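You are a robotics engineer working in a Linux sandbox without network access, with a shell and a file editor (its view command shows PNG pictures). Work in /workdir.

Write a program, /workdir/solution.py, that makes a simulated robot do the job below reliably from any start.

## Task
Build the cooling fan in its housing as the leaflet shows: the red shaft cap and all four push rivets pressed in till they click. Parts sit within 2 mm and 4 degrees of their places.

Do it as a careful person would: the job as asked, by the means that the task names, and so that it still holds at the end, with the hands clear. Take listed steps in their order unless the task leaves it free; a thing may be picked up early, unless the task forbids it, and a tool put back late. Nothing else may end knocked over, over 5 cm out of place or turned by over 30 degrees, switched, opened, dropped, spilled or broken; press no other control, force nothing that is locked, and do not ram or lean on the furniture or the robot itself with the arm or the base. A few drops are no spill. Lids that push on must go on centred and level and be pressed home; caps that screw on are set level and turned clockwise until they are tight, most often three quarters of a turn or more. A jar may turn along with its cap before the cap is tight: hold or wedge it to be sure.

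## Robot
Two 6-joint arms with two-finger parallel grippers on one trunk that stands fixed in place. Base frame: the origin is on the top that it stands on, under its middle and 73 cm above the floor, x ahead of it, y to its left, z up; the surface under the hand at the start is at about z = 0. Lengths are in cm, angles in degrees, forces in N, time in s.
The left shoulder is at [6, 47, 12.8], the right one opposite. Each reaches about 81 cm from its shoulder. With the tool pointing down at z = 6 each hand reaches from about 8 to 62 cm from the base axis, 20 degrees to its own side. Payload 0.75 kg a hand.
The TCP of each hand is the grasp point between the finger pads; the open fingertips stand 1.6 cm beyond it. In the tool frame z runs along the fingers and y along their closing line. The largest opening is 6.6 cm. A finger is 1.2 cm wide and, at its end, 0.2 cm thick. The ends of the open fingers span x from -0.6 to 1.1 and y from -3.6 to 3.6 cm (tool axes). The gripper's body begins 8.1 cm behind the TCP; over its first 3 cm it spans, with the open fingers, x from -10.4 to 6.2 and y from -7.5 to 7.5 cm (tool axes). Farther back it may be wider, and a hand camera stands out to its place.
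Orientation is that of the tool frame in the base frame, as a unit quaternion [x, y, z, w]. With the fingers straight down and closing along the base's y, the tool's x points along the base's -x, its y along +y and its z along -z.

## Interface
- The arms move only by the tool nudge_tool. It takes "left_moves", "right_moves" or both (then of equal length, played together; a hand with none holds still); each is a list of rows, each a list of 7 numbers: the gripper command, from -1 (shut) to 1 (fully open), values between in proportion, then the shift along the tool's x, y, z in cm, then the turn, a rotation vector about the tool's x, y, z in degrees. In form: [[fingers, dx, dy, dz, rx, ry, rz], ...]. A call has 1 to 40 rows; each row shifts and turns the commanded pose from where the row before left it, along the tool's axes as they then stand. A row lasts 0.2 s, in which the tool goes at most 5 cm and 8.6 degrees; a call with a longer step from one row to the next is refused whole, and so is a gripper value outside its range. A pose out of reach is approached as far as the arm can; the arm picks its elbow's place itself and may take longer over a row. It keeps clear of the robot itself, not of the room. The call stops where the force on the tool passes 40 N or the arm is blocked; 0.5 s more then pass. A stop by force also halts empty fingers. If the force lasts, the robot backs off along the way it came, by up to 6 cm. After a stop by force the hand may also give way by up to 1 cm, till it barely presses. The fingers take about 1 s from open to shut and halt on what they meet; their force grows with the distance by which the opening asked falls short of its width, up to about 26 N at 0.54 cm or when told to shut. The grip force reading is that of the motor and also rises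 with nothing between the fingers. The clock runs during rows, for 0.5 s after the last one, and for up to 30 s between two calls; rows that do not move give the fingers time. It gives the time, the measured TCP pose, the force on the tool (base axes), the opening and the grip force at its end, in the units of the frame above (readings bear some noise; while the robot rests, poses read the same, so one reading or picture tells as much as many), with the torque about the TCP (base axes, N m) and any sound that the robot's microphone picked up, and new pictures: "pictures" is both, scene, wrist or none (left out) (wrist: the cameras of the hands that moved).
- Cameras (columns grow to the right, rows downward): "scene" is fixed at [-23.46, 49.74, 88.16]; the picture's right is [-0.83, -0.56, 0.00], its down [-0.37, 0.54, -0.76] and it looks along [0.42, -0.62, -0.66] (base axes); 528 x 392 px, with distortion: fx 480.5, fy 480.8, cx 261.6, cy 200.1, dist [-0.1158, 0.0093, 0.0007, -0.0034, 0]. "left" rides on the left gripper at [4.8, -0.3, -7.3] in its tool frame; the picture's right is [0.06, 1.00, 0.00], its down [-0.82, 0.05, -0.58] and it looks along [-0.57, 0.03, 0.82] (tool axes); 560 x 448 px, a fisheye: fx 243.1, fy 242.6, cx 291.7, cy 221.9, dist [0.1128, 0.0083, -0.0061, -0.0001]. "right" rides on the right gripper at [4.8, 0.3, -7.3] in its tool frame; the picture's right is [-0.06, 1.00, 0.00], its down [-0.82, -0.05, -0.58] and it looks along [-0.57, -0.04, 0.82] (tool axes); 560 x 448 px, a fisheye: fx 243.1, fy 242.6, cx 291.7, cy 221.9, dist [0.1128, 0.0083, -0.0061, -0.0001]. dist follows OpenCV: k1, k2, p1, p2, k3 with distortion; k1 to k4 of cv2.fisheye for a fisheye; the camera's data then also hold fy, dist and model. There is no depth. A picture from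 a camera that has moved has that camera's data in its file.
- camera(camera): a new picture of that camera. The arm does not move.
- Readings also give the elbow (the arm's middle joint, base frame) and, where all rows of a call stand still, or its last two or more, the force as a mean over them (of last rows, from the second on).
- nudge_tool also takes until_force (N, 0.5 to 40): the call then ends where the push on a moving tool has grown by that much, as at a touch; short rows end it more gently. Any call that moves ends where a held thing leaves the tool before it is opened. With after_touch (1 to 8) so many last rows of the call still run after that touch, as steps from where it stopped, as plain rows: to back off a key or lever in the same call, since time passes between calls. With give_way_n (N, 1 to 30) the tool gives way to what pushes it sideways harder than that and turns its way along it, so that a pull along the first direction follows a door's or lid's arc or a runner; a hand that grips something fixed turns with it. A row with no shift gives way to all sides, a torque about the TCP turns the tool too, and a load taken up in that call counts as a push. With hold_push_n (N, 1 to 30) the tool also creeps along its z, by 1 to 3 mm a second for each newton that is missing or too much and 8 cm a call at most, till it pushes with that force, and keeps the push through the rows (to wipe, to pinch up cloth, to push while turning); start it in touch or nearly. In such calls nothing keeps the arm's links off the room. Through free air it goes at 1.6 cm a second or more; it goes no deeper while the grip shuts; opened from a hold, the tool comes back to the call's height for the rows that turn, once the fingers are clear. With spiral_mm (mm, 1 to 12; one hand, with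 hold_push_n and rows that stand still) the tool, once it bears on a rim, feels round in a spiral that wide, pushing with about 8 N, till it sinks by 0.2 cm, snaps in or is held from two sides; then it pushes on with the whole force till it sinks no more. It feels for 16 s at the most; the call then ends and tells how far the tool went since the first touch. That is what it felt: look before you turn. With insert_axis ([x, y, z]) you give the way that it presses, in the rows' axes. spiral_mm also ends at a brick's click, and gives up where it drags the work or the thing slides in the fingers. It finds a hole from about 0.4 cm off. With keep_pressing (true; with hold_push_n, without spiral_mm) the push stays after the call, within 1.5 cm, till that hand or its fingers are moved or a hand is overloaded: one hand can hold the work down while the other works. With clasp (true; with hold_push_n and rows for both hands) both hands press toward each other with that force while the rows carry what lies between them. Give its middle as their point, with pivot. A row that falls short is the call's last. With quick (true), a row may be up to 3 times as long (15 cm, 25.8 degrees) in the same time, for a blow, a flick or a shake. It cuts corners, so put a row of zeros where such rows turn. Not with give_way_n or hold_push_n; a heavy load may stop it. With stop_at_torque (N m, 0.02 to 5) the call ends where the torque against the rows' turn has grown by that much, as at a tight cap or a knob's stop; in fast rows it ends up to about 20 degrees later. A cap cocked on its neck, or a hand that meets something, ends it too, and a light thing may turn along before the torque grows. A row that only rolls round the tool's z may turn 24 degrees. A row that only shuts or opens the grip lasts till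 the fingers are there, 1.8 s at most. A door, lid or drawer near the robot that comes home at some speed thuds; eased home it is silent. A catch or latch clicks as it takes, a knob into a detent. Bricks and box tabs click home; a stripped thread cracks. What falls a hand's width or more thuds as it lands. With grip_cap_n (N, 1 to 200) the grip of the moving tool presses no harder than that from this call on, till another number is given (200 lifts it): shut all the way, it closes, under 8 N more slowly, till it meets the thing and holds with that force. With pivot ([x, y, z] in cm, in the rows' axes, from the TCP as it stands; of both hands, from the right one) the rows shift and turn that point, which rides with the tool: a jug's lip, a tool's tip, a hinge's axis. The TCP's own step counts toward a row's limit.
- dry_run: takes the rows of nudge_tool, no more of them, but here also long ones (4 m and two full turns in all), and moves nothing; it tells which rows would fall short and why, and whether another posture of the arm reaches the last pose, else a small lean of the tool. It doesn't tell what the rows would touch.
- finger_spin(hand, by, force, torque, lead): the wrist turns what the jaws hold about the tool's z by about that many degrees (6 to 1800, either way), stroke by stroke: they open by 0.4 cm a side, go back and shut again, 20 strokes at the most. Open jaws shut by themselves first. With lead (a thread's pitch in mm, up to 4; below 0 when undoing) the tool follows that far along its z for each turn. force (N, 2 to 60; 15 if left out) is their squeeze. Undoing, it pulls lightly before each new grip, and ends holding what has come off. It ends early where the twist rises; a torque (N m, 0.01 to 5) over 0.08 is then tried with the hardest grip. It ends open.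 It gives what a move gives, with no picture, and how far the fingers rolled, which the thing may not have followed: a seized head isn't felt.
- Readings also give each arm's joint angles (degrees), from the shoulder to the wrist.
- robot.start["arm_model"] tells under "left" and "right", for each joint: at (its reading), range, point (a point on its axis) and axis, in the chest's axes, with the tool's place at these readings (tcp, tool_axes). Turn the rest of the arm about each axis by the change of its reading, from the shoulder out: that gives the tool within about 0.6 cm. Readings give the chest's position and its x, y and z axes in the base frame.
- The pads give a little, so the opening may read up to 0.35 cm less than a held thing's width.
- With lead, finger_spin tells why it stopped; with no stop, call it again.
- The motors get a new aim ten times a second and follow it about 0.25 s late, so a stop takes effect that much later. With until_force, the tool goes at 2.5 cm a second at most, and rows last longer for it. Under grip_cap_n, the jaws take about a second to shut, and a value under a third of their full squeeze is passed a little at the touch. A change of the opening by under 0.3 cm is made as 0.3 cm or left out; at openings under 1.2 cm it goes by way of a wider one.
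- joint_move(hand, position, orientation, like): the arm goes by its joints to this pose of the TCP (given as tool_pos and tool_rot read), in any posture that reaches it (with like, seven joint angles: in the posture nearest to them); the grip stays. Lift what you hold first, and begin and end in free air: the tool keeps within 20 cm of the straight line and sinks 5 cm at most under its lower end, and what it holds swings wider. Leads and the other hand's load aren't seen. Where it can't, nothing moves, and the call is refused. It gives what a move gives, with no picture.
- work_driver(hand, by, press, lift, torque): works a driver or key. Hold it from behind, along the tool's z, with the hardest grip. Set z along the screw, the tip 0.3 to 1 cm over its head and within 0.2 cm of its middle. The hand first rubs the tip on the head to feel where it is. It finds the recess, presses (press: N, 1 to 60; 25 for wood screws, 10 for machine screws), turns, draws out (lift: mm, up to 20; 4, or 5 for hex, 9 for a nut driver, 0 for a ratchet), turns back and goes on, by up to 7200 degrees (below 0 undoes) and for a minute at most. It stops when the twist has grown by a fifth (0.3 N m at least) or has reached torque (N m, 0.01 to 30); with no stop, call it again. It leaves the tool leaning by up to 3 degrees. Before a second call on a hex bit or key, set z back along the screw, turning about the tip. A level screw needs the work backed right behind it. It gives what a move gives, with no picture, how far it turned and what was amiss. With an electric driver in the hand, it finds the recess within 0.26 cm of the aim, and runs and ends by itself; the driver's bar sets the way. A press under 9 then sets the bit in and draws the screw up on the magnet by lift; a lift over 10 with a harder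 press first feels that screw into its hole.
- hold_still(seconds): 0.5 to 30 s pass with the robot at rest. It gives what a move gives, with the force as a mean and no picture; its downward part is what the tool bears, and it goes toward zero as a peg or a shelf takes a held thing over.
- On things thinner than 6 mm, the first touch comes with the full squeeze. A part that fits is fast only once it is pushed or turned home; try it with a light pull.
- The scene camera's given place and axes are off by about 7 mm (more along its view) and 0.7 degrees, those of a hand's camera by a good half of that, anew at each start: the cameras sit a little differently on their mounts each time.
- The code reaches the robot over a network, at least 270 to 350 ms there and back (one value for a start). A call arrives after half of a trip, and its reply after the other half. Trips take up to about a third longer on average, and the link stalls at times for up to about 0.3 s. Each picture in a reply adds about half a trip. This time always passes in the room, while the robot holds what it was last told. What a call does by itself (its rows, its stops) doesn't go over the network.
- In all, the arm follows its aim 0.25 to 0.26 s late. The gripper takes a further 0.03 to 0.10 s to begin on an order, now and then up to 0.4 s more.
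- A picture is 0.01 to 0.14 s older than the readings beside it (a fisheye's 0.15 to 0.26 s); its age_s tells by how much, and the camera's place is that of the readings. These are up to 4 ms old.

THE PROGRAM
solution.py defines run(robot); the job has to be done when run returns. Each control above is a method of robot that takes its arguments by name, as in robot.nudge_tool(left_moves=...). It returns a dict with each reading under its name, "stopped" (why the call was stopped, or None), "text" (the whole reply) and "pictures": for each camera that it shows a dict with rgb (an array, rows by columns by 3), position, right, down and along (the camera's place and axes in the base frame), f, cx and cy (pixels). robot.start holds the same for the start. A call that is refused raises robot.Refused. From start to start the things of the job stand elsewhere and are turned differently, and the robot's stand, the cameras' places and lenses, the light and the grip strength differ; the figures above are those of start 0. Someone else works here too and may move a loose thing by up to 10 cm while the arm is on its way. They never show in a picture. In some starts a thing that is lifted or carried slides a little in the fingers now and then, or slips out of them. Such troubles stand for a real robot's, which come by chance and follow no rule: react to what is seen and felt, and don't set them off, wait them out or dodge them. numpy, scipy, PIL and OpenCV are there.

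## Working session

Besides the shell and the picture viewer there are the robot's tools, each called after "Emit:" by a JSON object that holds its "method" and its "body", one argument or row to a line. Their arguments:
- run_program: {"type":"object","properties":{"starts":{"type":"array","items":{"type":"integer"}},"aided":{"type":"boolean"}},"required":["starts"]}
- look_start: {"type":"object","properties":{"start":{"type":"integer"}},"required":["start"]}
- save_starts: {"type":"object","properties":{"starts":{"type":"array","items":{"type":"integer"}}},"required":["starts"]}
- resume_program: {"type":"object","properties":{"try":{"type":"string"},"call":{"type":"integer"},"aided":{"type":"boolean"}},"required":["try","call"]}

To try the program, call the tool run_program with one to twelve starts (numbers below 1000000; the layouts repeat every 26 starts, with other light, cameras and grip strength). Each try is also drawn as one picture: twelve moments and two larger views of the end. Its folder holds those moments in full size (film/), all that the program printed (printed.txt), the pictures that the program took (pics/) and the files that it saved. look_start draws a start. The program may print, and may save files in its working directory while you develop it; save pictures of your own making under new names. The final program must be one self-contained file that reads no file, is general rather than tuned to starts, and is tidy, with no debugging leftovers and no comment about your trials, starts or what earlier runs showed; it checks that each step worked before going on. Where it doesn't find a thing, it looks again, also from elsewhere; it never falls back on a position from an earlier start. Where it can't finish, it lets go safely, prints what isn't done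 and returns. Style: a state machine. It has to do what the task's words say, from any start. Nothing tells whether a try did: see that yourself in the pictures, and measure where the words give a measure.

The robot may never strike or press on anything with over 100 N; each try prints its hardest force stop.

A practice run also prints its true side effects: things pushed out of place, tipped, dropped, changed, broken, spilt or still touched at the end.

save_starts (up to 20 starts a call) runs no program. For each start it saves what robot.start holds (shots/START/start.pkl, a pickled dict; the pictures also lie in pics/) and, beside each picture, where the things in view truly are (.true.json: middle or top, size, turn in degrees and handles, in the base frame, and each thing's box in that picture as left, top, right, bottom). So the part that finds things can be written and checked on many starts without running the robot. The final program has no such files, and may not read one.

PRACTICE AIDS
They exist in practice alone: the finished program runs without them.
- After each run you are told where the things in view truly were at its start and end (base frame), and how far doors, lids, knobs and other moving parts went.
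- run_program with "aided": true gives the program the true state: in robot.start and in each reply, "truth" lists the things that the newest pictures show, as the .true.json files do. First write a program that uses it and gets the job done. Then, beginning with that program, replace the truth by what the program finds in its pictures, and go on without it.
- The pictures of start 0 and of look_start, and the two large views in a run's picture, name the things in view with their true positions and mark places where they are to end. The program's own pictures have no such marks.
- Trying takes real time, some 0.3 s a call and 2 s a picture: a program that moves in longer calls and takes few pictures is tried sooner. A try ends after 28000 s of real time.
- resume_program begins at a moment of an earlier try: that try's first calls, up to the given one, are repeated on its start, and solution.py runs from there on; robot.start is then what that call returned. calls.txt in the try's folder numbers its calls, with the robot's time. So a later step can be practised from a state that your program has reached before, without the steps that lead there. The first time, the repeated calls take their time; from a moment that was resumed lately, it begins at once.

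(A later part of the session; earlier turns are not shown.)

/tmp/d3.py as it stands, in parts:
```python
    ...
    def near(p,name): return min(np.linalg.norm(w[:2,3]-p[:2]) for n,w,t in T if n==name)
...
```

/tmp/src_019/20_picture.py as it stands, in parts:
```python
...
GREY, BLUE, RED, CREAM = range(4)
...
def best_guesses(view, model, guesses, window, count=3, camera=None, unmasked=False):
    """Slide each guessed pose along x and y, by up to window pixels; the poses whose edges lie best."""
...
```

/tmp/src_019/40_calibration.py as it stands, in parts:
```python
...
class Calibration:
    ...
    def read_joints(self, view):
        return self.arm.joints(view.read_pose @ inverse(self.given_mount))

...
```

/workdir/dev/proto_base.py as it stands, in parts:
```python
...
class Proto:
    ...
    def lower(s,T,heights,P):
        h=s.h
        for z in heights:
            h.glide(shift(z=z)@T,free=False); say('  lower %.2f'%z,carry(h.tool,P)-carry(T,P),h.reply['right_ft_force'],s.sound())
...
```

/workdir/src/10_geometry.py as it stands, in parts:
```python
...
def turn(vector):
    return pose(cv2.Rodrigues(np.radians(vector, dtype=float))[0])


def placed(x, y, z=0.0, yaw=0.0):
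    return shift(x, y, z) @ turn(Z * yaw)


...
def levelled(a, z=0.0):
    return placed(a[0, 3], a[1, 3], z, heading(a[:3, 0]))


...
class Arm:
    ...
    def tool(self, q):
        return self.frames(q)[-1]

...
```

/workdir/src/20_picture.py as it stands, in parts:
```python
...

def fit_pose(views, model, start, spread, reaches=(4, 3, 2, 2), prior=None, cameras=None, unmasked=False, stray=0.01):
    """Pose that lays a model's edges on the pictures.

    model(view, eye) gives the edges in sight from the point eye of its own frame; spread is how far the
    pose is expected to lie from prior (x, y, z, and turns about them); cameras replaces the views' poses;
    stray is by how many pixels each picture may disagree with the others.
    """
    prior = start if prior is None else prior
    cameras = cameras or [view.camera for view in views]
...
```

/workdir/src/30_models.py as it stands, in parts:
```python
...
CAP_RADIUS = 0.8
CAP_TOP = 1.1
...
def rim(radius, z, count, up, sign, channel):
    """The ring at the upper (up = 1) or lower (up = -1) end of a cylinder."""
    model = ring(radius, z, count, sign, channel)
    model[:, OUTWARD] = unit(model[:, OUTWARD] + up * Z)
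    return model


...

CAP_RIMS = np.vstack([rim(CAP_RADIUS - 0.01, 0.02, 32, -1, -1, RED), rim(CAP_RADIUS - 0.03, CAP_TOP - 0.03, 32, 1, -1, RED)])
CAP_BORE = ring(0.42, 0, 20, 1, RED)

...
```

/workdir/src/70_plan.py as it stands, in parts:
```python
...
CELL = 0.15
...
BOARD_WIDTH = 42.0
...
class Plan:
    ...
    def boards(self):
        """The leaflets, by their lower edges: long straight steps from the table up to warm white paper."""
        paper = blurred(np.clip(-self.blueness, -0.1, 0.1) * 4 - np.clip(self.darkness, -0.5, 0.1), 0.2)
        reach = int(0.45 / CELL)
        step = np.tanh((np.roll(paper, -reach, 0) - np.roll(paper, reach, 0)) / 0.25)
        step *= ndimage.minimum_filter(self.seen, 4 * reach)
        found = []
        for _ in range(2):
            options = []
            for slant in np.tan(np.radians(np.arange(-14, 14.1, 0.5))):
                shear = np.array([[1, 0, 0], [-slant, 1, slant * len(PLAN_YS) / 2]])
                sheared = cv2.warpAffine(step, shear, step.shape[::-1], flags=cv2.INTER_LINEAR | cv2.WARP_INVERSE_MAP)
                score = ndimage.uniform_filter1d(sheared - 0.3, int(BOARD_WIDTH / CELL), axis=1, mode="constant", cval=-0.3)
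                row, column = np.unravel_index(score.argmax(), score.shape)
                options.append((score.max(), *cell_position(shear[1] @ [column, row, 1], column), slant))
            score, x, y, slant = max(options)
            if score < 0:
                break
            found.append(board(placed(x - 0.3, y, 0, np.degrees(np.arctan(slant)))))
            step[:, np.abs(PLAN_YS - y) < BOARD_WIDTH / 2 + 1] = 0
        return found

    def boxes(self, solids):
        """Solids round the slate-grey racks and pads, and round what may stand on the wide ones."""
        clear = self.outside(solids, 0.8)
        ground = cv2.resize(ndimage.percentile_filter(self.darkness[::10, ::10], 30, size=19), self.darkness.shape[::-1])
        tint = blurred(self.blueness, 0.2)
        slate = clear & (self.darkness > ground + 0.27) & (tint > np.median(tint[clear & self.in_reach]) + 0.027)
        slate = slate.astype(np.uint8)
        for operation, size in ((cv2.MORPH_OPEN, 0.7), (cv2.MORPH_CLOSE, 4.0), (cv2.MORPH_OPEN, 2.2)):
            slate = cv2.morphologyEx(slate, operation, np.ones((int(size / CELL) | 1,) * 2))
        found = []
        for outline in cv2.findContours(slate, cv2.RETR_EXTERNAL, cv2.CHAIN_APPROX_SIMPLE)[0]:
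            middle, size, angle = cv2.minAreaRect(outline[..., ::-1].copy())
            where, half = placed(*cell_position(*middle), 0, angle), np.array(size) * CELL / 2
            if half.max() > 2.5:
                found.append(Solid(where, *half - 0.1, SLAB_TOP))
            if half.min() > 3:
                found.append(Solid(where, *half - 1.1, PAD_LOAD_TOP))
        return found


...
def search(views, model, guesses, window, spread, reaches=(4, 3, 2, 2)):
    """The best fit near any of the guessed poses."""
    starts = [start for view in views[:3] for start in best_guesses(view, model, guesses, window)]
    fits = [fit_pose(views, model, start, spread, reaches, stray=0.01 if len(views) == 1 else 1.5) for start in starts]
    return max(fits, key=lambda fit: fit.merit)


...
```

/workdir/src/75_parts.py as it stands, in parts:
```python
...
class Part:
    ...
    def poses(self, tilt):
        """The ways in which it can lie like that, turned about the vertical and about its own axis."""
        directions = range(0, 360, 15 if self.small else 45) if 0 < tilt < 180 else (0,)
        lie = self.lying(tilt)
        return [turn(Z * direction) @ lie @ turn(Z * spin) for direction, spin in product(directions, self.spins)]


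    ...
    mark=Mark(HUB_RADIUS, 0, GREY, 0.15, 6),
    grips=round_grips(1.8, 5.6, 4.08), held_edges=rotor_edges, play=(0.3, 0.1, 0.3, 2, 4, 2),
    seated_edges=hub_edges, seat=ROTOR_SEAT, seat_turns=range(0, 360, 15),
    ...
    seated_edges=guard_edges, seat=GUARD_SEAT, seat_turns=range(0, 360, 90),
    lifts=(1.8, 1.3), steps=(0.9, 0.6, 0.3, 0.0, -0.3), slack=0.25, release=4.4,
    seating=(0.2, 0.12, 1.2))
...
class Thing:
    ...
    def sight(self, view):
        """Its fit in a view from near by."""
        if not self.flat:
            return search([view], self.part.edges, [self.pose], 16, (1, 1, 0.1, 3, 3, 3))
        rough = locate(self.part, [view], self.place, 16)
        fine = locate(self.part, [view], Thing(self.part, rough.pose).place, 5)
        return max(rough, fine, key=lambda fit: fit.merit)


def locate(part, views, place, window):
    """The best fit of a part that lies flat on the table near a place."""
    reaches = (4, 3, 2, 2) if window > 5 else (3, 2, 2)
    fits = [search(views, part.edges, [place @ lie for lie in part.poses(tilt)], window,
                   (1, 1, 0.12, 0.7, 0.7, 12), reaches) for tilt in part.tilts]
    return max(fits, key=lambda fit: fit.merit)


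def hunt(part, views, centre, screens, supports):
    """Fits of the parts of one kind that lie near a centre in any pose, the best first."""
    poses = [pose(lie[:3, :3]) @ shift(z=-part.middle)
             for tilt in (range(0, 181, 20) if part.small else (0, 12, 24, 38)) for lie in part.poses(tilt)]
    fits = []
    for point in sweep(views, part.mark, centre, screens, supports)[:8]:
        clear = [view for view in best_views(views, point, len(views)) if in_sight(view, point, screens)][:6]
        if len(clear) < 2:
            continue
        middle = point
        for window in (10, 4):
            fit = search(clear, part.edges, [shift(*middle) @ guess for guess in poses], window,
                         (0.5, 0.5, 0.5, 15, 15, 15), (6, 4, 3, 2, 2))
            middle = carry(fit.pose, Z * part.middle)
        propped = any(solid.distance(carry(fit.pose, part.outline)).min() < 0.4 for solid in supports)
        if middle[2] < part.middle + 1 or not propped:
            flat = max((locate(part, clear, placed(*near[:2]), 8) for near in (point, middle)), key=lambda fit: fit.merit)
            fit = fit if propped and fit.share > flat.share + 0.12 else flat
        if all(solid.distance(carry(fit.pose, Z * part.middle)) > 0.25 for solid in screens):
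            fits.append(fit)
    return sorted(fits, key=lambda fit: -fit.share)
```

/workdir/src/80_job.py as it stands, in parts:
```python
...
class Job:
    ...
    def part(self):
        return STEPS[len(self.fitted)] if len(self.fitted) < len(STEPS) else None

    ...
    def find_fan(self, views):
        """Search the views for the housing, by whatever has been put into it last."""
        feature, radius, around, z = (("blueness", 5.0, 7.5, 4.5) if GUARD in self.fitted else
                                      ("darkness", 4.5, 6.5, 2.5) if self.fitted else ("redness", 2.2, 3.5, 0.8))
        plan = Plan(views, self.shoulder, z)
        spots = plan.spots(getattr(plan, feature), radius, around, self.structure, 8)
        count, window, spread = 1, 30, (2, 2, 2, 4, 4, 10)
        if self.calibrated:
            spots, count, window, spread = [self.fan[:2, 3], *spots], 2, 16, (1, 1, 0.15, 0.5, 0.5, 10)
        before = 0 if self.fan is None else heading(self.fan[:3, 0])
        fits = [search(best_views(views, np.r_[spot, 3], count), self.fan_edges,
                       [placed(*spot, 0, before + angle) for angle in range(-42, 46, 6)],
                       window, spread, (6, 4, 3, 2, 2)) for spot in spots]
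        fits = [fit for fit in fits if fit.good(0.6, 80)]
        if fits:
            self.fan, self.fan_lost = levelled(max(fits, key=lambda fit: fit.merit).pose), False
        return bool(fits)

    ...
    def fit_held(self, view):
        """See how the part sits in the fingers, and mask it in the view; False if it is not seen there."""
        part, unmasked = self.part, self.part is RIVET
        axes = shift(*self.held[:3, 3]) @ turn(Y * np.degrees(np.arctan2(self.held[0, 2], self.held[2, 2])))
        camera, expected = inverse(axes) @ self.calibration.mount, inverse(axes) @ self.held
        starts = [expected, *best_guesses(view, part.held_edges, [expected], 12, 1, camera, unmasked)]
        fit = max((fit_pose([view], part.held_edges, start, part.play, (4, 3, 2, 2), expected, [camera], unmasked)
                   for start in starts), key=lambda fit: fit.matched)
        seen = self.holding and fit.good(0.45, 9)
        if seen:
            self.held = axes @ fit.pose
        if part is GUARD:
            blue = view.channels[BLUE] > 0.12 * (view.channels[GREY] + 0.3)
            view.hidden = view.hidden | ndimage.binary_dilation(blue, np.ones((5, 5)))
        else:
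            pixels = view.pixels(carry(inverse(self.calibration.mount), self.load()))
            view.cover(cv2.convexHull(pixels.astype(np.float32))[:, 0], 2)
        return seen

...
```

View /tmp/a.png

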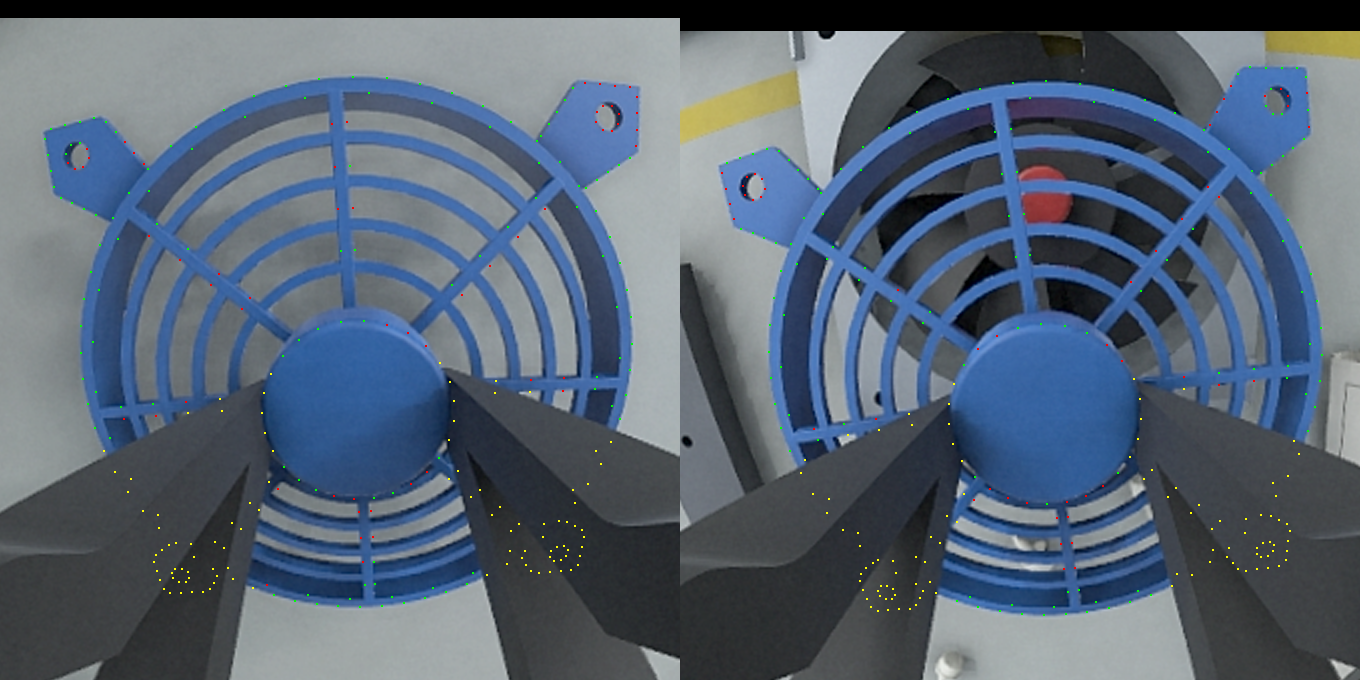

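```bash
cd /workdir; python - <<'EOF'
p='src/80_job.py'; s=open(p).read()
s=s.replace('''        starts = [expected, *best_guesses(view, part.held_edges, [expected], 12, 1, camera, unmasked)]
''','''        slips = [(0, 0)] if part.small else product((0, -3, 3, -6, 6), range(-14, 15, 2))
        guesses = [turn(Y * pitch) @ expected @ turn(Z * spin) for pitch, spin in slips]
        starts = [expected, *best_guesses(view, part.held_edges, guesses, 12, 3, camera, unmasked)]
''')
open(p,'w').write(s)
p='src/75_parts.py'; s=open(p).read()
s=s.replace("play=(0.3, 0.1, 0.3, 2, 4, 2)","play=(0.3, 0.1, 0.3, 2, 4, 4)")
open(p,'w').write(s)
EOF
awk '/CARRY push rivet/{c++} c>=1' runs/021_start49/out.txt | grep -v "   T \|  go \|settled\|APPROACH\|CHOOSE\|search.*rivet_edges" | cut -c1-130 | head -90
```

```text
250 CARRY push rivet t=489
252 ALIGN push rivet t=497
  held 253 ['19 0.79', '19 0.79'] [ 0.03  0.04  0.02  0.   -0.    0.  ] w 1.18
  fit_fan 253 80 0.88 [ 0.05 -0.01 -0.08 -0.08 -0.05 -0.19]
  held 260 ['18 0.75', '18 0.75'] [ 0. -0.  0.  0. -0.  0.] w 1.18
  fit_fan 260 61 0.80 [ 0.   -0.02 -0.13  0.   -0.02  0.01]
261 INSERT push rivet t=508
  lower 262 1.10 [ 0.04 -0.01  1.06] [1.4, -0.1, 2.2]
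  lower 263 0.80 [0.07 0.02 1.02] [-2.3, -6.0, 4.1]
  lower 264 0.50 [0.09 0.16 0.97] [0.6, -1.8, 7.6]
  lower 265 1.90 [-0.05 -0.06  1.73] [0.3, -0.2, -3.5]
265 ALIGN push rivet t=513
  held 266 ['16 0.67', '16 0.67'] [-0.01 -0.01 -0.    0.   -0.    0.  ] w 1.18
  fit_fan 266 56 0.81 [-0.1  -0.06 -0.14  0.01 -0.05  0.54]
  held 269 ['17 0.71', '17 0.71'] [-0.   -0.01 -0.    0.   -0.    0.  ] w 1.18
  fit_fan 269 66 0.85 [-0.01  0.05 -0.1  -0.03 -0.04  0.11]
271 INSERT push rivet t=521
  lower 272 1.10 [ 0.06 -0.02  1.08] [-0.3, -0.3, 1.5]
  lower 273 0.80 [ 0.11 -0.03  0.83] [1.0, 0.1, 2.5]
  lower 274 0.50 [ 0.11 -0.03  0.53] [0.4, 0.1, 2.4]
  lower 275 0.20 [0.12 0.03 0.53] [0.9, -2.4, 5.0]
  lower 276 -0.10 [0.15 0.16 0.51] [-0.1, -2.2, 7.1]
276 PRESS push rivet t=527
  bear 3 [0.17 0.17 0.49] [0.8, -0.8, 11.2]
  bear 6 [0.18 0.11 0.39] [-1.3, 0.0, 12.5] heard: snap
  bear 0 [0.17 0.1  0.39] [-0.5, -2.0, 5.2]
279 RELEASE push rivet t=533
281 CHECK push rivet t=537
  fit_fan 282 95 0.76 [-0.04  0.17 -0.11 -0.15 -0.07 -0.78]
  search 282 head_edges 18 0.75 at [30.76  3.03  4.07] d [ 0.01 -0.    0.16 -0.05  0.08 -0.  ]
288 GRASP push rivet t=548
  grip 295 1.32 32.9
296 SET_DOWN push rivet t=560
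  lower 299 0.40 [-0.02  0.12  0.51] [0.4, 0.2, 1.8]
  lower 300 0.10 [0.02 0.14 0.14] [0.5, 1.0, 2.5]
  lower 301 -0.10 [0.02 0.12 0.04] [-0.1, 0.7, 5.3]
309 GRASP push rivet t=581
  grip 314 1.18 33.2
315 CARRY push rivet t=590
317 ALIGN push rivet t=597
  held 318 ['23 0.96', '23 0.96'] [ 0.13  0.01  0.09 -0.   -0.   -0.  ] w 1.18
  fit_fan 318 131 0.75 [ 0.01 -0.02 -0.16 -0.05  0.09  0.08]
  held 322 ['23 0.96', '23 0.96'] [ 0.  0.  0. -0.  0. -0.] w 1.18
  fit_fan 322 131 0.74 [-0.02 -0.01 -0.18  0.04  0.07  0.01]
326 INSERT push rivet t=609
  lower 327 1.10 [-0.13  0.21  1.45] [-1.2, 0.1, 4.4]
  lower 328 0.80 [-0.1   0.24  1.44] [1.4, 1.0, 7.9]
  lower 329 1.90 [-0.1   0.01  1.8 ] [1.0, -1.0, -3.3]
329 ALIGN push rivet t=613
  held 330 ['23 0.96', '23 0.96'] [-0. -0. -0. -0.  0. -0.] w 1.18
  fit_fan 330 129 0.73 [-0.01  0.02 -0.17  0.04  0.06 -0.03]
  held 332 ['23 0.96', '23 0.96'] [-0.  0. -0. -0.  0. -0.] w 1.18
  fit_fan 332 130 0.75 [ 0.   -0.   -0.17 -0.01  0.06 -0.  ]
333 INSERT push rivet t=618
  lower 334 1.10 [0.09 0.04 1.11] [-3.9, -3.7, 0.4]
  lower 335 0.80 [0.06 0.02 0.92] [0.8, 0.4, 2.7]
  lower 336 0.50 [0.1  0.03 0.79] [0.7, -1.1, 5.2]
  lower 337 0.20 [0.07 0.06 0.38] [0.0, -0.9, 4.5]
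  lower 338 -0.10 [0.06 0.12 0.36] [0.0, -2.1, 8.7]
338 PRESS push rivet t=624
  bear 3 [0.08 0.1  0.34] [0.0, 0.0, 12.2]
  bear 6 [0.07 0.05 0.26] [0.4, 1.9, 15.4] heard: snap
  bear 0 [0.05 0.06 0.25] [0.6, -0.5, 6.2]
341 RELEASE push rivet t=630
343 CHECK push rivet t=633
  fit_fan 344 128 0.67 [-0.01  0.02 -0.17  0.05  0.07  0.65]
  search 344 head_edges 19 0.79 at [39.17 -3.15  4.05] d [-0.   -0.03  0.18 -0.01 -0.06  0.  ]
350 GRASP push rivet t=643
  grip 355 1.18 33.4
356 SET_DOWN push rivet t=652
  lower 359 0.40 [ 0.09 -0.01  0.32] [0.3, -0.7, 2.7]
  lower 360 0.10 [ 0.07 -0.02  0.08] [0.3, 0.6, 2.4]
  lower 361 -0.10 [ 0.06 -0.02 -0.03] [0.5, -0.5, 7.2]
370 GRASP push rivet t=679
  down 372 [ 0.04 -0.05  0.05] [3.7, 0.4, -4.1]
  grip 378 1.18 33.2
379 CARRY push rivet t=691
381 ALIGN push rivet t=699
  held 382 ['22 0.92', '22 0.92'] [ 0.12  0.02  0.09  0.   -0.    0.  ] w 1.18
  fit_fan 382 65 0.73 [ 0.04  0.07 -0.12 -0.04  0.08 -0.1 ]
  held 388 ['22 0.92', '22 0.92'] [-0.  0. -0.  0. -0.  0.] w 1.18
  fit_fan 388 56 0.73 [-0.    0.03 -0.12  0.07  0.13  0.01]
393 INSERT push rivet t=714
  lower 394 1.10 [-0.08 -0.03  0.99] [5.7, 6.8, -0.6]
  lower 395 0.80 [-0.04 -0.04  0.74] [3.0, 3.8, -0.1]
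  lower 396 0.50 [-0.04 -0.1   0.45] [-0.5, -2.1, 0.4]
  lower 397 0.20 [-0.03 -0.08  0.26] [2.0, 1.8, 5.3]
  lower 398 -0.10 [-0.03 -0.08  0.26] [-2.6, -5.2, 6.6]
398 PRESS push rivet t=720
  bear 3 [ 0.01 -0.09  0.12] [1.4, 0.5, 12.1] heard: snap
```

```bash
cd /workdir; for p in "finger guard" "rotor"; do echo $p; for f in runs/0{17,18,19,20,21}_*/out.txt; do awk -v p="INSERT $p" '/^[0-9]+ [A-Z]/{if(on&&last!="")printf "%s ",last; on=index($0,p)>0; last=""} on&&/lower/{gsub(/[\[\]]/," "); if($3<0.01) last=$6}' $f; done | tr ' ' '\n' | sort -g | tr '\n' ' '; echo; done
```

```text
finger guard
-0.11 -0.09 -0.09 -0.09 -0.08 -0.08 -0.08 -0.07 -0.07 -0.07 -0.06 -0.05 -0.05 -0.05 -0.04 -0.04 -0.03 -0.03 -0.02 0.02 0.04 0.05 0.1 0.13 0.13 0.24 0.53 
rotor
-0.06 -0.04 -0.04 -0.04 -0.03 -0.03 -0.03 -0.03 -0.03 -0.02 -0.02 -0.02 -0.01 -0.01 -0. -0. 0. 0. 0. 0. 0.01 0.01 0.01 0.02 0.02 0.02 0.03 0.03 0.03 0.15 awk: fatal: cannot open file `runs/017_*/out.txt' for reading: No such file or directory
awk: fatal: cannot open file `runs/017_*/out.txt' for reading: No such file or directory
```

```bash
cd /workdir; sed -i 's/slack=0.25, release=4.4/slack=0.19, release=4.4/' src/75_parts.py; cat src/10_geometry.py src/40_calibration.py; awk 'length>120{print FILENAME": "FNR": "length}' src/*.py; python -m pyflakes --version 2>&1 | head -1
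```

```text
from collections import deque
from copy import copy
from dataclasses import dataclass, replace
from enum import Enum, auto
from functools import cached_property
from itertools import islice, product
from typing import Callable, Optional, Sequence

import cv2
import numpy as np
from scipy import ndimage
from scipy.optimize import least_squares
from scipy.spatial.transform import Rotation

# ---------------------------------------------------------------------------
# Rigid motions (4 x 4 matrices; lengths in cm, angles in degrees)
# ---------------------------------------------------------------------------

X, Y, Z = np.eye(3)


def unit(v):
    return v / (np.linalg.norm(v, axis=-1, keepdims=True) + 1e-12)


def pose(rotation=np.eye(3), position=(0, 0, 0)):
    result = np.eye(4)
    result[:3, :3] = rotation
    result[:3, 3] = position
    return result


def shift(x=0.0, y=0.0, z=0.0):
    return pose(position=(x, y, z))


def turn(vector):
    return pose(cv2.Rodrigues(np.radians(vector, dtype=float))[0])


def placed(x, y, z=0.0, yaw=0.0):
    return shift(x, y, z) @ turn(Z * yaw)


def inverse(a):
    return pose(a[:3, :3].T, -a[:3, :3].T @ a[:3, 3])


def carry(a, points):
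    return np.asarray(points) @ a[:3, :3].T + a[:3, 3]


def rotation_vector(rotation):
    return Rotation.from_matrix(rotation).as_rotvec(degrees=True)


def difference(a, b):
    """Shift and turn, in the outer frame's axes, that bring pose b to pose a."""
    return np.r_[a[:3, 3] - b[:3, 3], rotation_vector(a[:3, :3] @ b[:3, :3].T)]


def displaced(a, step):
    """The counterpart of difference: pose a after such a shift and turn."""
    return pose(turn(step[3:])[:3, :3] @ a[:3, :3], a[:3, 3] + step[:3])


def angle_between(a, b):
    return np.degrees(np.arccos(np.clip(unit(a) @ unit(b), -1, 1)))


def heading(vector):
    return np.degrees(np.arctan2(vector[1], vector[0]))


def wrapped(angle, period=360.0):
    return (angle + period / 2) % period - period / 2


def levelled(a, z=0.0):
    return placed(a[0, 3], a[1, 3], z, heading(a[:3, 0]))


def apart(a, b):
    """Horizontal distance between two poses."""
    return np.linalg.norm(a[:2, 3] - b[:2, 3])


# ---------------------------------------------------------------------------
# The right arm and its gripper
# ---------------------------------------------------------------------------

UPPER_ARM = np.array([6.0, 0.0, 30.0])
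FOREARM = 30.0
WRIST_TO_TCP = 20.0
FULL_OPENING = 6.6
TIP = np.array([0.305, 0.0, 1.61])          # middle of the fingertips' end edge, tool frame
TIP_HALF_WIDTH = 0.5
TIP_THICKNESS = 0.176
DOWN = turn(Y * 180)


class Arm:
    """Kinematics of the six joints, from the shoulder out."""

    def __init__(self, shoulder):
        self.shoulder = np.asarray(shoulder, float)

    def frames(self, q):
        base = pose(position=self.shoulder) @ turn(Z * q[0])
        upper = base @ turn(Y * q[1])
        elbow = upper @ shift(*UPPER_ARM) @ turn(Y * q[2])
        roll = elbow @ shift(z=FOREARM) @ turn(Z * q[3])
        wrist = roll @ turn(Y * q[4])
        return base, upper, elbow, roll, wrist, wrist @ turn(Z * q[5]) @ shift(z=WRIST_TO_TCP)

    def tool(self, q):
        return self.frames(q)[-1]

    def jacobian(self, q, point=(0, 0, 0)):
        """Shift (cm) and turn (degrees) of a point of the tool for one degree of each joint."""
        frames = np.array(self.frames(q))
        axes = frames[np.arange(6), :3, [2, 1, 1, 2, 1, 2]]
        levers = carry(frames[-1], point) - frames[:, :3, 3]
        return np.vstack([np.radians(np.cross(axes, levers)).T, axes.T])

    def joints(self, tools):
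        """Joint angles, elbow up, for one tool pose or a stack of them; NaN out of reach."""
        wrist = tools[..., :3, 3] - WRIST_TO_TCP * tools[..., :3, 2] - self.shoulder
        out, up = np.hypot(wrist[..., 0], wrist[..., 1]), wrist[..., 2]
        span, upper = np.hypot(out, up), np.linalg.norm(UPPER_ARM)
        with np.errstate(invalid="ignore"):
            at_shoulder = np.arccos((span ** 2 + upper ** 2 - FOREARM ** 2) / (2 * span * upper))
            at_wrist = np.arccos((span ** 2 - upper ** 2 + FOREARM ** 2) / (2 * span * FOREARM))
        swing = np.arctan2(wrist[..., 1], wrist[..., 0])
        lean = np.arctan2(out, up) - at_shoulder - np.arctan2(UPPER_ARM[0], UPPER_ARM[2])
        pitch = np.arctan2(out, up) + at_wrist
        cs, ss, cp, sp = np.cos(swing), np.sin(swing), np.cos(pitch), np.sin(pitch)
        forearm = np.stack([np.stack([cs * cp, ss * cp, -sp], -1),
                            np.stack([-ss, cs, 0 * cs], -1),
                            np.stack([cs * sp, ss * sp, cp], -1)], -2)
        hand = forearm @ tools[..., :3, :3]
        return np.degrees(np.stack([
            swing, lean, pitch - lean,
            np.arctan2(hand[..., 1, 2], hand[..., 0, 2]),
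            np.arccos(np.clip(hand[..., 2, 2], -1, 1)),
            np.arctan2(hand[..., 2, 1], -hand[..., 2, 0])], -1))


def tool_at(point, yaw, lean=0.0, roll=0.0):
    """Tool pose with the fingertips at a point; lean > 0 lowers the camera's side, roll lowers one finger."""
    return placed(*point, yaw) @ turn(Y * -lean) @ turn(X * roll) @ DOWN @ shift(*-TIP)


# ---------------------------------------------------------------------------
# Where the hand and its camera truly are
# ---------------------------------------------------------------------------

JOINT_SPREAD = np.array([0.05, 1.0, 1.0, 3.0, 3.0, 3.0])
MOUNT_SPREAD = np.array([0.4, 0.4, 0.4, 0.4, 0.4, 0.4])
READING_NOISE = np.array([0.04, 0.04, 0.04, 0.1, 0.1, 0.1])


def whitener(information, noise):
    """Matrix that scales a pose error to standard deviations."""
    covariance = np.linalg.inv(information + 1e-3 * np.eye(6)) + np.diag(np.square(noise))
    return np.linalg.inv(np.linalg.cholesky(covariance))


class Calibration:
    """Errors of the joint readings and of the camera's mount, learnt from the fingers and the housing."""

    def __init__(self, arm, given_mount):
        self.arm = arm
        self.given_mount = given_mount
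        self.mount = given_mount
        self.offsets = np.zeros(6)
        self.finger_fit = None
        self.sightings = []

    def read_joints(self, view):
        return self.arm.joints(view.read_pose @ inverse(self.given_mount))

    def tool(self, joints):
        return self.arm.tool(joints + self.offsets)

    def joints(self, tools):
        return self.arm.joints(tools) - self.offsets

    def place(self, view):
        """Give a view its true camera pose and mask the fingers in it."""
        view.tool = self.tool(self.read_joints(view))
        view.camera = view.tool @ self.mount
        view.hidden = view.blind
        for outline in finger_outlines(view.opening):
            view.cover(view.pixels(carry(inverse(self.mount), outline)))
        return view

    def learn_fingers(self, views):
        """Fix the mount by the outline of the fingers; False if it is not found."""
        mounts = [self.mount] * len(views)
        starts = best_guesses(views[0], finger_edges, [shift(*step * unit(TIP - self.mount[:3, 3]))
                                                       for step in np.arange(-0.9, 1.0, 0.3)],
                              24, 3, self.mount, unmasked=True)
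        fits = [fit_pose(views, finger_edges, start, [1, 1, 1, 0.4, 0.4, 0.4], (5, 4, 3, 2, 2), np.eye(4), mounts, True)
                for start in starts]
        best = max(fits, key=lambda fit: fit.matched)
        if not best.good(0.5, 60):
            return False
        self.finger_fit = (inverse(self.mount) @ best.pose, whitener(best.information, [0.01] * 3 + [0.15] * 3))
        self.mount = inverse(self.finger_fit[0])
        return True

    def add_sighting(self, view, fit):
        """Learn from a fit of the housing, forgetting earlier sightings if it has been moved since."""
        self.sightings.append((self.read_joints(view), inverse(view.camera) @ fit.pose,
                               whitener(fit.information, READING_NOISE)))
        housing, misfit = self._solve(fit.pose)
        while misfit > 7 and len(self.sightings) > 1:
            del self.sightings[0]
            housing, misfit = self._solve(fit.pose)
        return housing

    def _solve(self, housing):
        def residuals(values):
            mount = displaced(self.given_mount, values[6:12])
            standing = placed(values[12], values[13], 0, values[14])
            parts = [values[:6] / JOINT_SPREAD, values[6:12] / MOUNT_SPREAD,
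                     self.finger_fit[1] @ difference(mount @ self.finger_fit[0], np.eye(4))]
            for joints, seen, weight in self.sightings:
                parts.append(weight @ difference(self.arm.tool(joints + values[:6]) @ mount @ seen, standing))
            return np.concatenate(parts)

        start = np.r_[self.offsets, difference(self.mount, self.given_mount), housing[:2, 3], heading(housing[:3, 0])]
        result = least_squares(residuals, start, loss="soft_l1", f_scale=2.0, max_nfev=20)
        self.offsets = result.x[:6]
        self.mount = displaced(self.given_mount, result.x[6:12])
        misfit = np.linalg.norm(result.fun[18:].reshape(-1, 6), axis=1).max()
        return placed(result.x[12], result.x[13], 0, result.x[14]), misfit
src/30_models.py: 186: 125
src/70_plan.py: 121: 124
src/70_plan.py: 134: 121
src/75_parts.py: 237: 122
python3.13: No module named pyflakes
```

```bash
cd /workdir; python - <<'EOF'
def sub(p,a,b):
    s=open(p).read(); assert s.count(a)==1,(p,a); open(p,'w').write(s.replace(a,b))
sub('src/10_geometry.py','from collections import deque\n','''"""Builds the cooling fan in its housing: rotor, shaft cap, finger guard and four push rivets, in that order.

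The right hand does all the work, guided by its own camera. Parts are found and measured by fitting models of
their edges to the pictures; the housing also serves as the target from which the errors of the joint readings
and of the camera's mount are learnt. Job, at the end of the file, is the state machine. Each part is picked up,
lined up by eye, let down and checked; the cap and the rivets are pressed until their click is heard. A part that
slips or has been moved is sought again and fetched from wherever it lies.
"""

from collections import deque
''')
sub('src/30_models.py','''CAP_RIMS = np.vstack([rim(CAP_RADIUS - 0.01, 0.02, 32, -1, -1, RED), rim(CAP_RADIUS - 0.03, CAP_TOP - 0.03, 32, 1, -1, RED)])''',
'''CAP_RIMS = np.vstack([rim(CAP_RADIUS - 0.01, 0.02, 32, -1, -1, RED),
                      rim(CAP_RADIUS - 0.03, CAP_TOP - 0.03, 32, 1, -1, RED)])''')
sub('src/70_plan.py','''                score = ndimage.uniform_filter1d(sheared - 0.3, int(BOARD_WIDTH / CELL), axis=1, mode="constant", cval=-0.3)
''','''                score = ndimage.uniform_filter1d(sheared, int(BOARD_WIDTH / CELL), axis=1, mode="constant") - 0.3
''')
sub('src/70_plan.py','''        ground = cv2.resize(ndimage.percentile_filter(self.darkness[::10, ::10], 30, size=19), self.darkness.shape[::-1])
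''','''        ground = cv2.resize(ndimage.percentile_filter(self.darkness[::10, ::10], 30, size=19), clear.shape[::-1])
''')
sub('src/75_parts.py','''            flat = max((locate(part, clear, placed(*near[:2]), 8) for near in (point, middle)), key=lambda fit: fit.merit)
''','''            flat = best_fit(locate(part, clear, placed(*near[:2]), 8) for near in (point, middle))
''')
sub('src/75_parts.py','return max(rough, fine, key=lambda fit: fit.merit)','return best_fit([rough, fine])')
sub('src/75_parts.py','''    fits = [search(views, part.edges, [place @ lie for lie in part.poses(tilt)], window,
                   (1, 1, 0.12, 0.7, 0.7, 12), reaches) for tilt in part.tilts]
    return max(fits, key=lambda fit: fit.merit)
''','''    return best_fit(search(views, part.edges, [place @ lie for lie in part.poses(tilt)], window,
                           (1, 1, 0.12, 0.7, 0.7, 12), reaches) for tilt in part.tilts)
''')
sub('src/70_plan.py','''    fits = [fit_pose(views, model, start, spread, reaches, stray=0.01 if len(views) == 1 else 1.5) for start in starts]
    return max(fits, key=lambda fit: fit.merit)
''','''    stray = 0.01 if len(views) == 1 else 1.5
    return best_fit(fit_pose(views, model, start, spread, reaches, stray=stray) for start in starts)
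''')
sub('src/80_job.py','levelled(max(fits, key=lambda fit: fit.merit).pose)','levelled(best_fit(fits).pose)')
sub('src/20_picture.py','''def fit_pose(''','''def best_fit(fits):
    return max(fits, key=lambda fit: fit.merit)


def fit_pose(''')
sub('src/40_calibration.py','''        view.tool = self.tool(self.read_joints(view))
        view.camera = view.tool @ self.mount
''','''        view.camera = self.tool(self.read_joints(view)) @ self.mount
''')
EOF
grep -n "view\.tool\|v\.tool" src/*.py dev/trace.py dev/faults.py
cat > dev/lint.py <<'EOF'
import ast,re,collections,sys
src=open('/workdir/solution.py').read().split('# ---- development only')[0]; t=ast.parse(src)
loads=collections.Counter(); defs=set()
for n in ast.walk(t):
    if isinstance(n,ast.Name): (loads.update([n.id]) if isinstance(n.ctx,ast.Load) else defs.add(n.id))
    elif isinstance(n,ast.Attribute): (loads.update([n.attr]) if isinstance(n.ctx,ast.Load) else defs.add(n.attr))
    elif isinstance(n,(ast.FunctionDef,ast.ClassDef)): defs.add(n.name)
    elif isinstance(n,ast.alias): defs.add(n.asname or n.name)
    elif isinstance(n,ast.arg): defs.add(n.arg)
states={s.lower() for s in re.findall(r'^    ([A-Z_]+) = auto',src,re.M)}
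print('unused',sorted(d for d in defs if not loads[d] and d not in states and not d.startswith('__')))
for f in ast.walk(t):
    if isinstance(f,ast.FunctionDef):
        st={n.id for n in ast.walk(f) if isinstance(n,ast.Name) and isinstance(n.ctx,ast.Store)}|{a.arg for a in f.args.args}; ld={n.id for n in ast.walk(f) if isinstance(n,ast.Name) and isinstance(n.ctx,ast.Load)}
        u=st-ld-{'_','self','view'}
        if u: print(f.name,u)
print('long',[i+1 for i,l in enumerate(src.split('\n')) if len(l)>120])
EOF
python build.py recorder trace; python dev/lint.py
```

```text
2197 lines
unused ['_', 'redness']
finger_edges {'eye'}
hub_edges {'eye'}
long []
```

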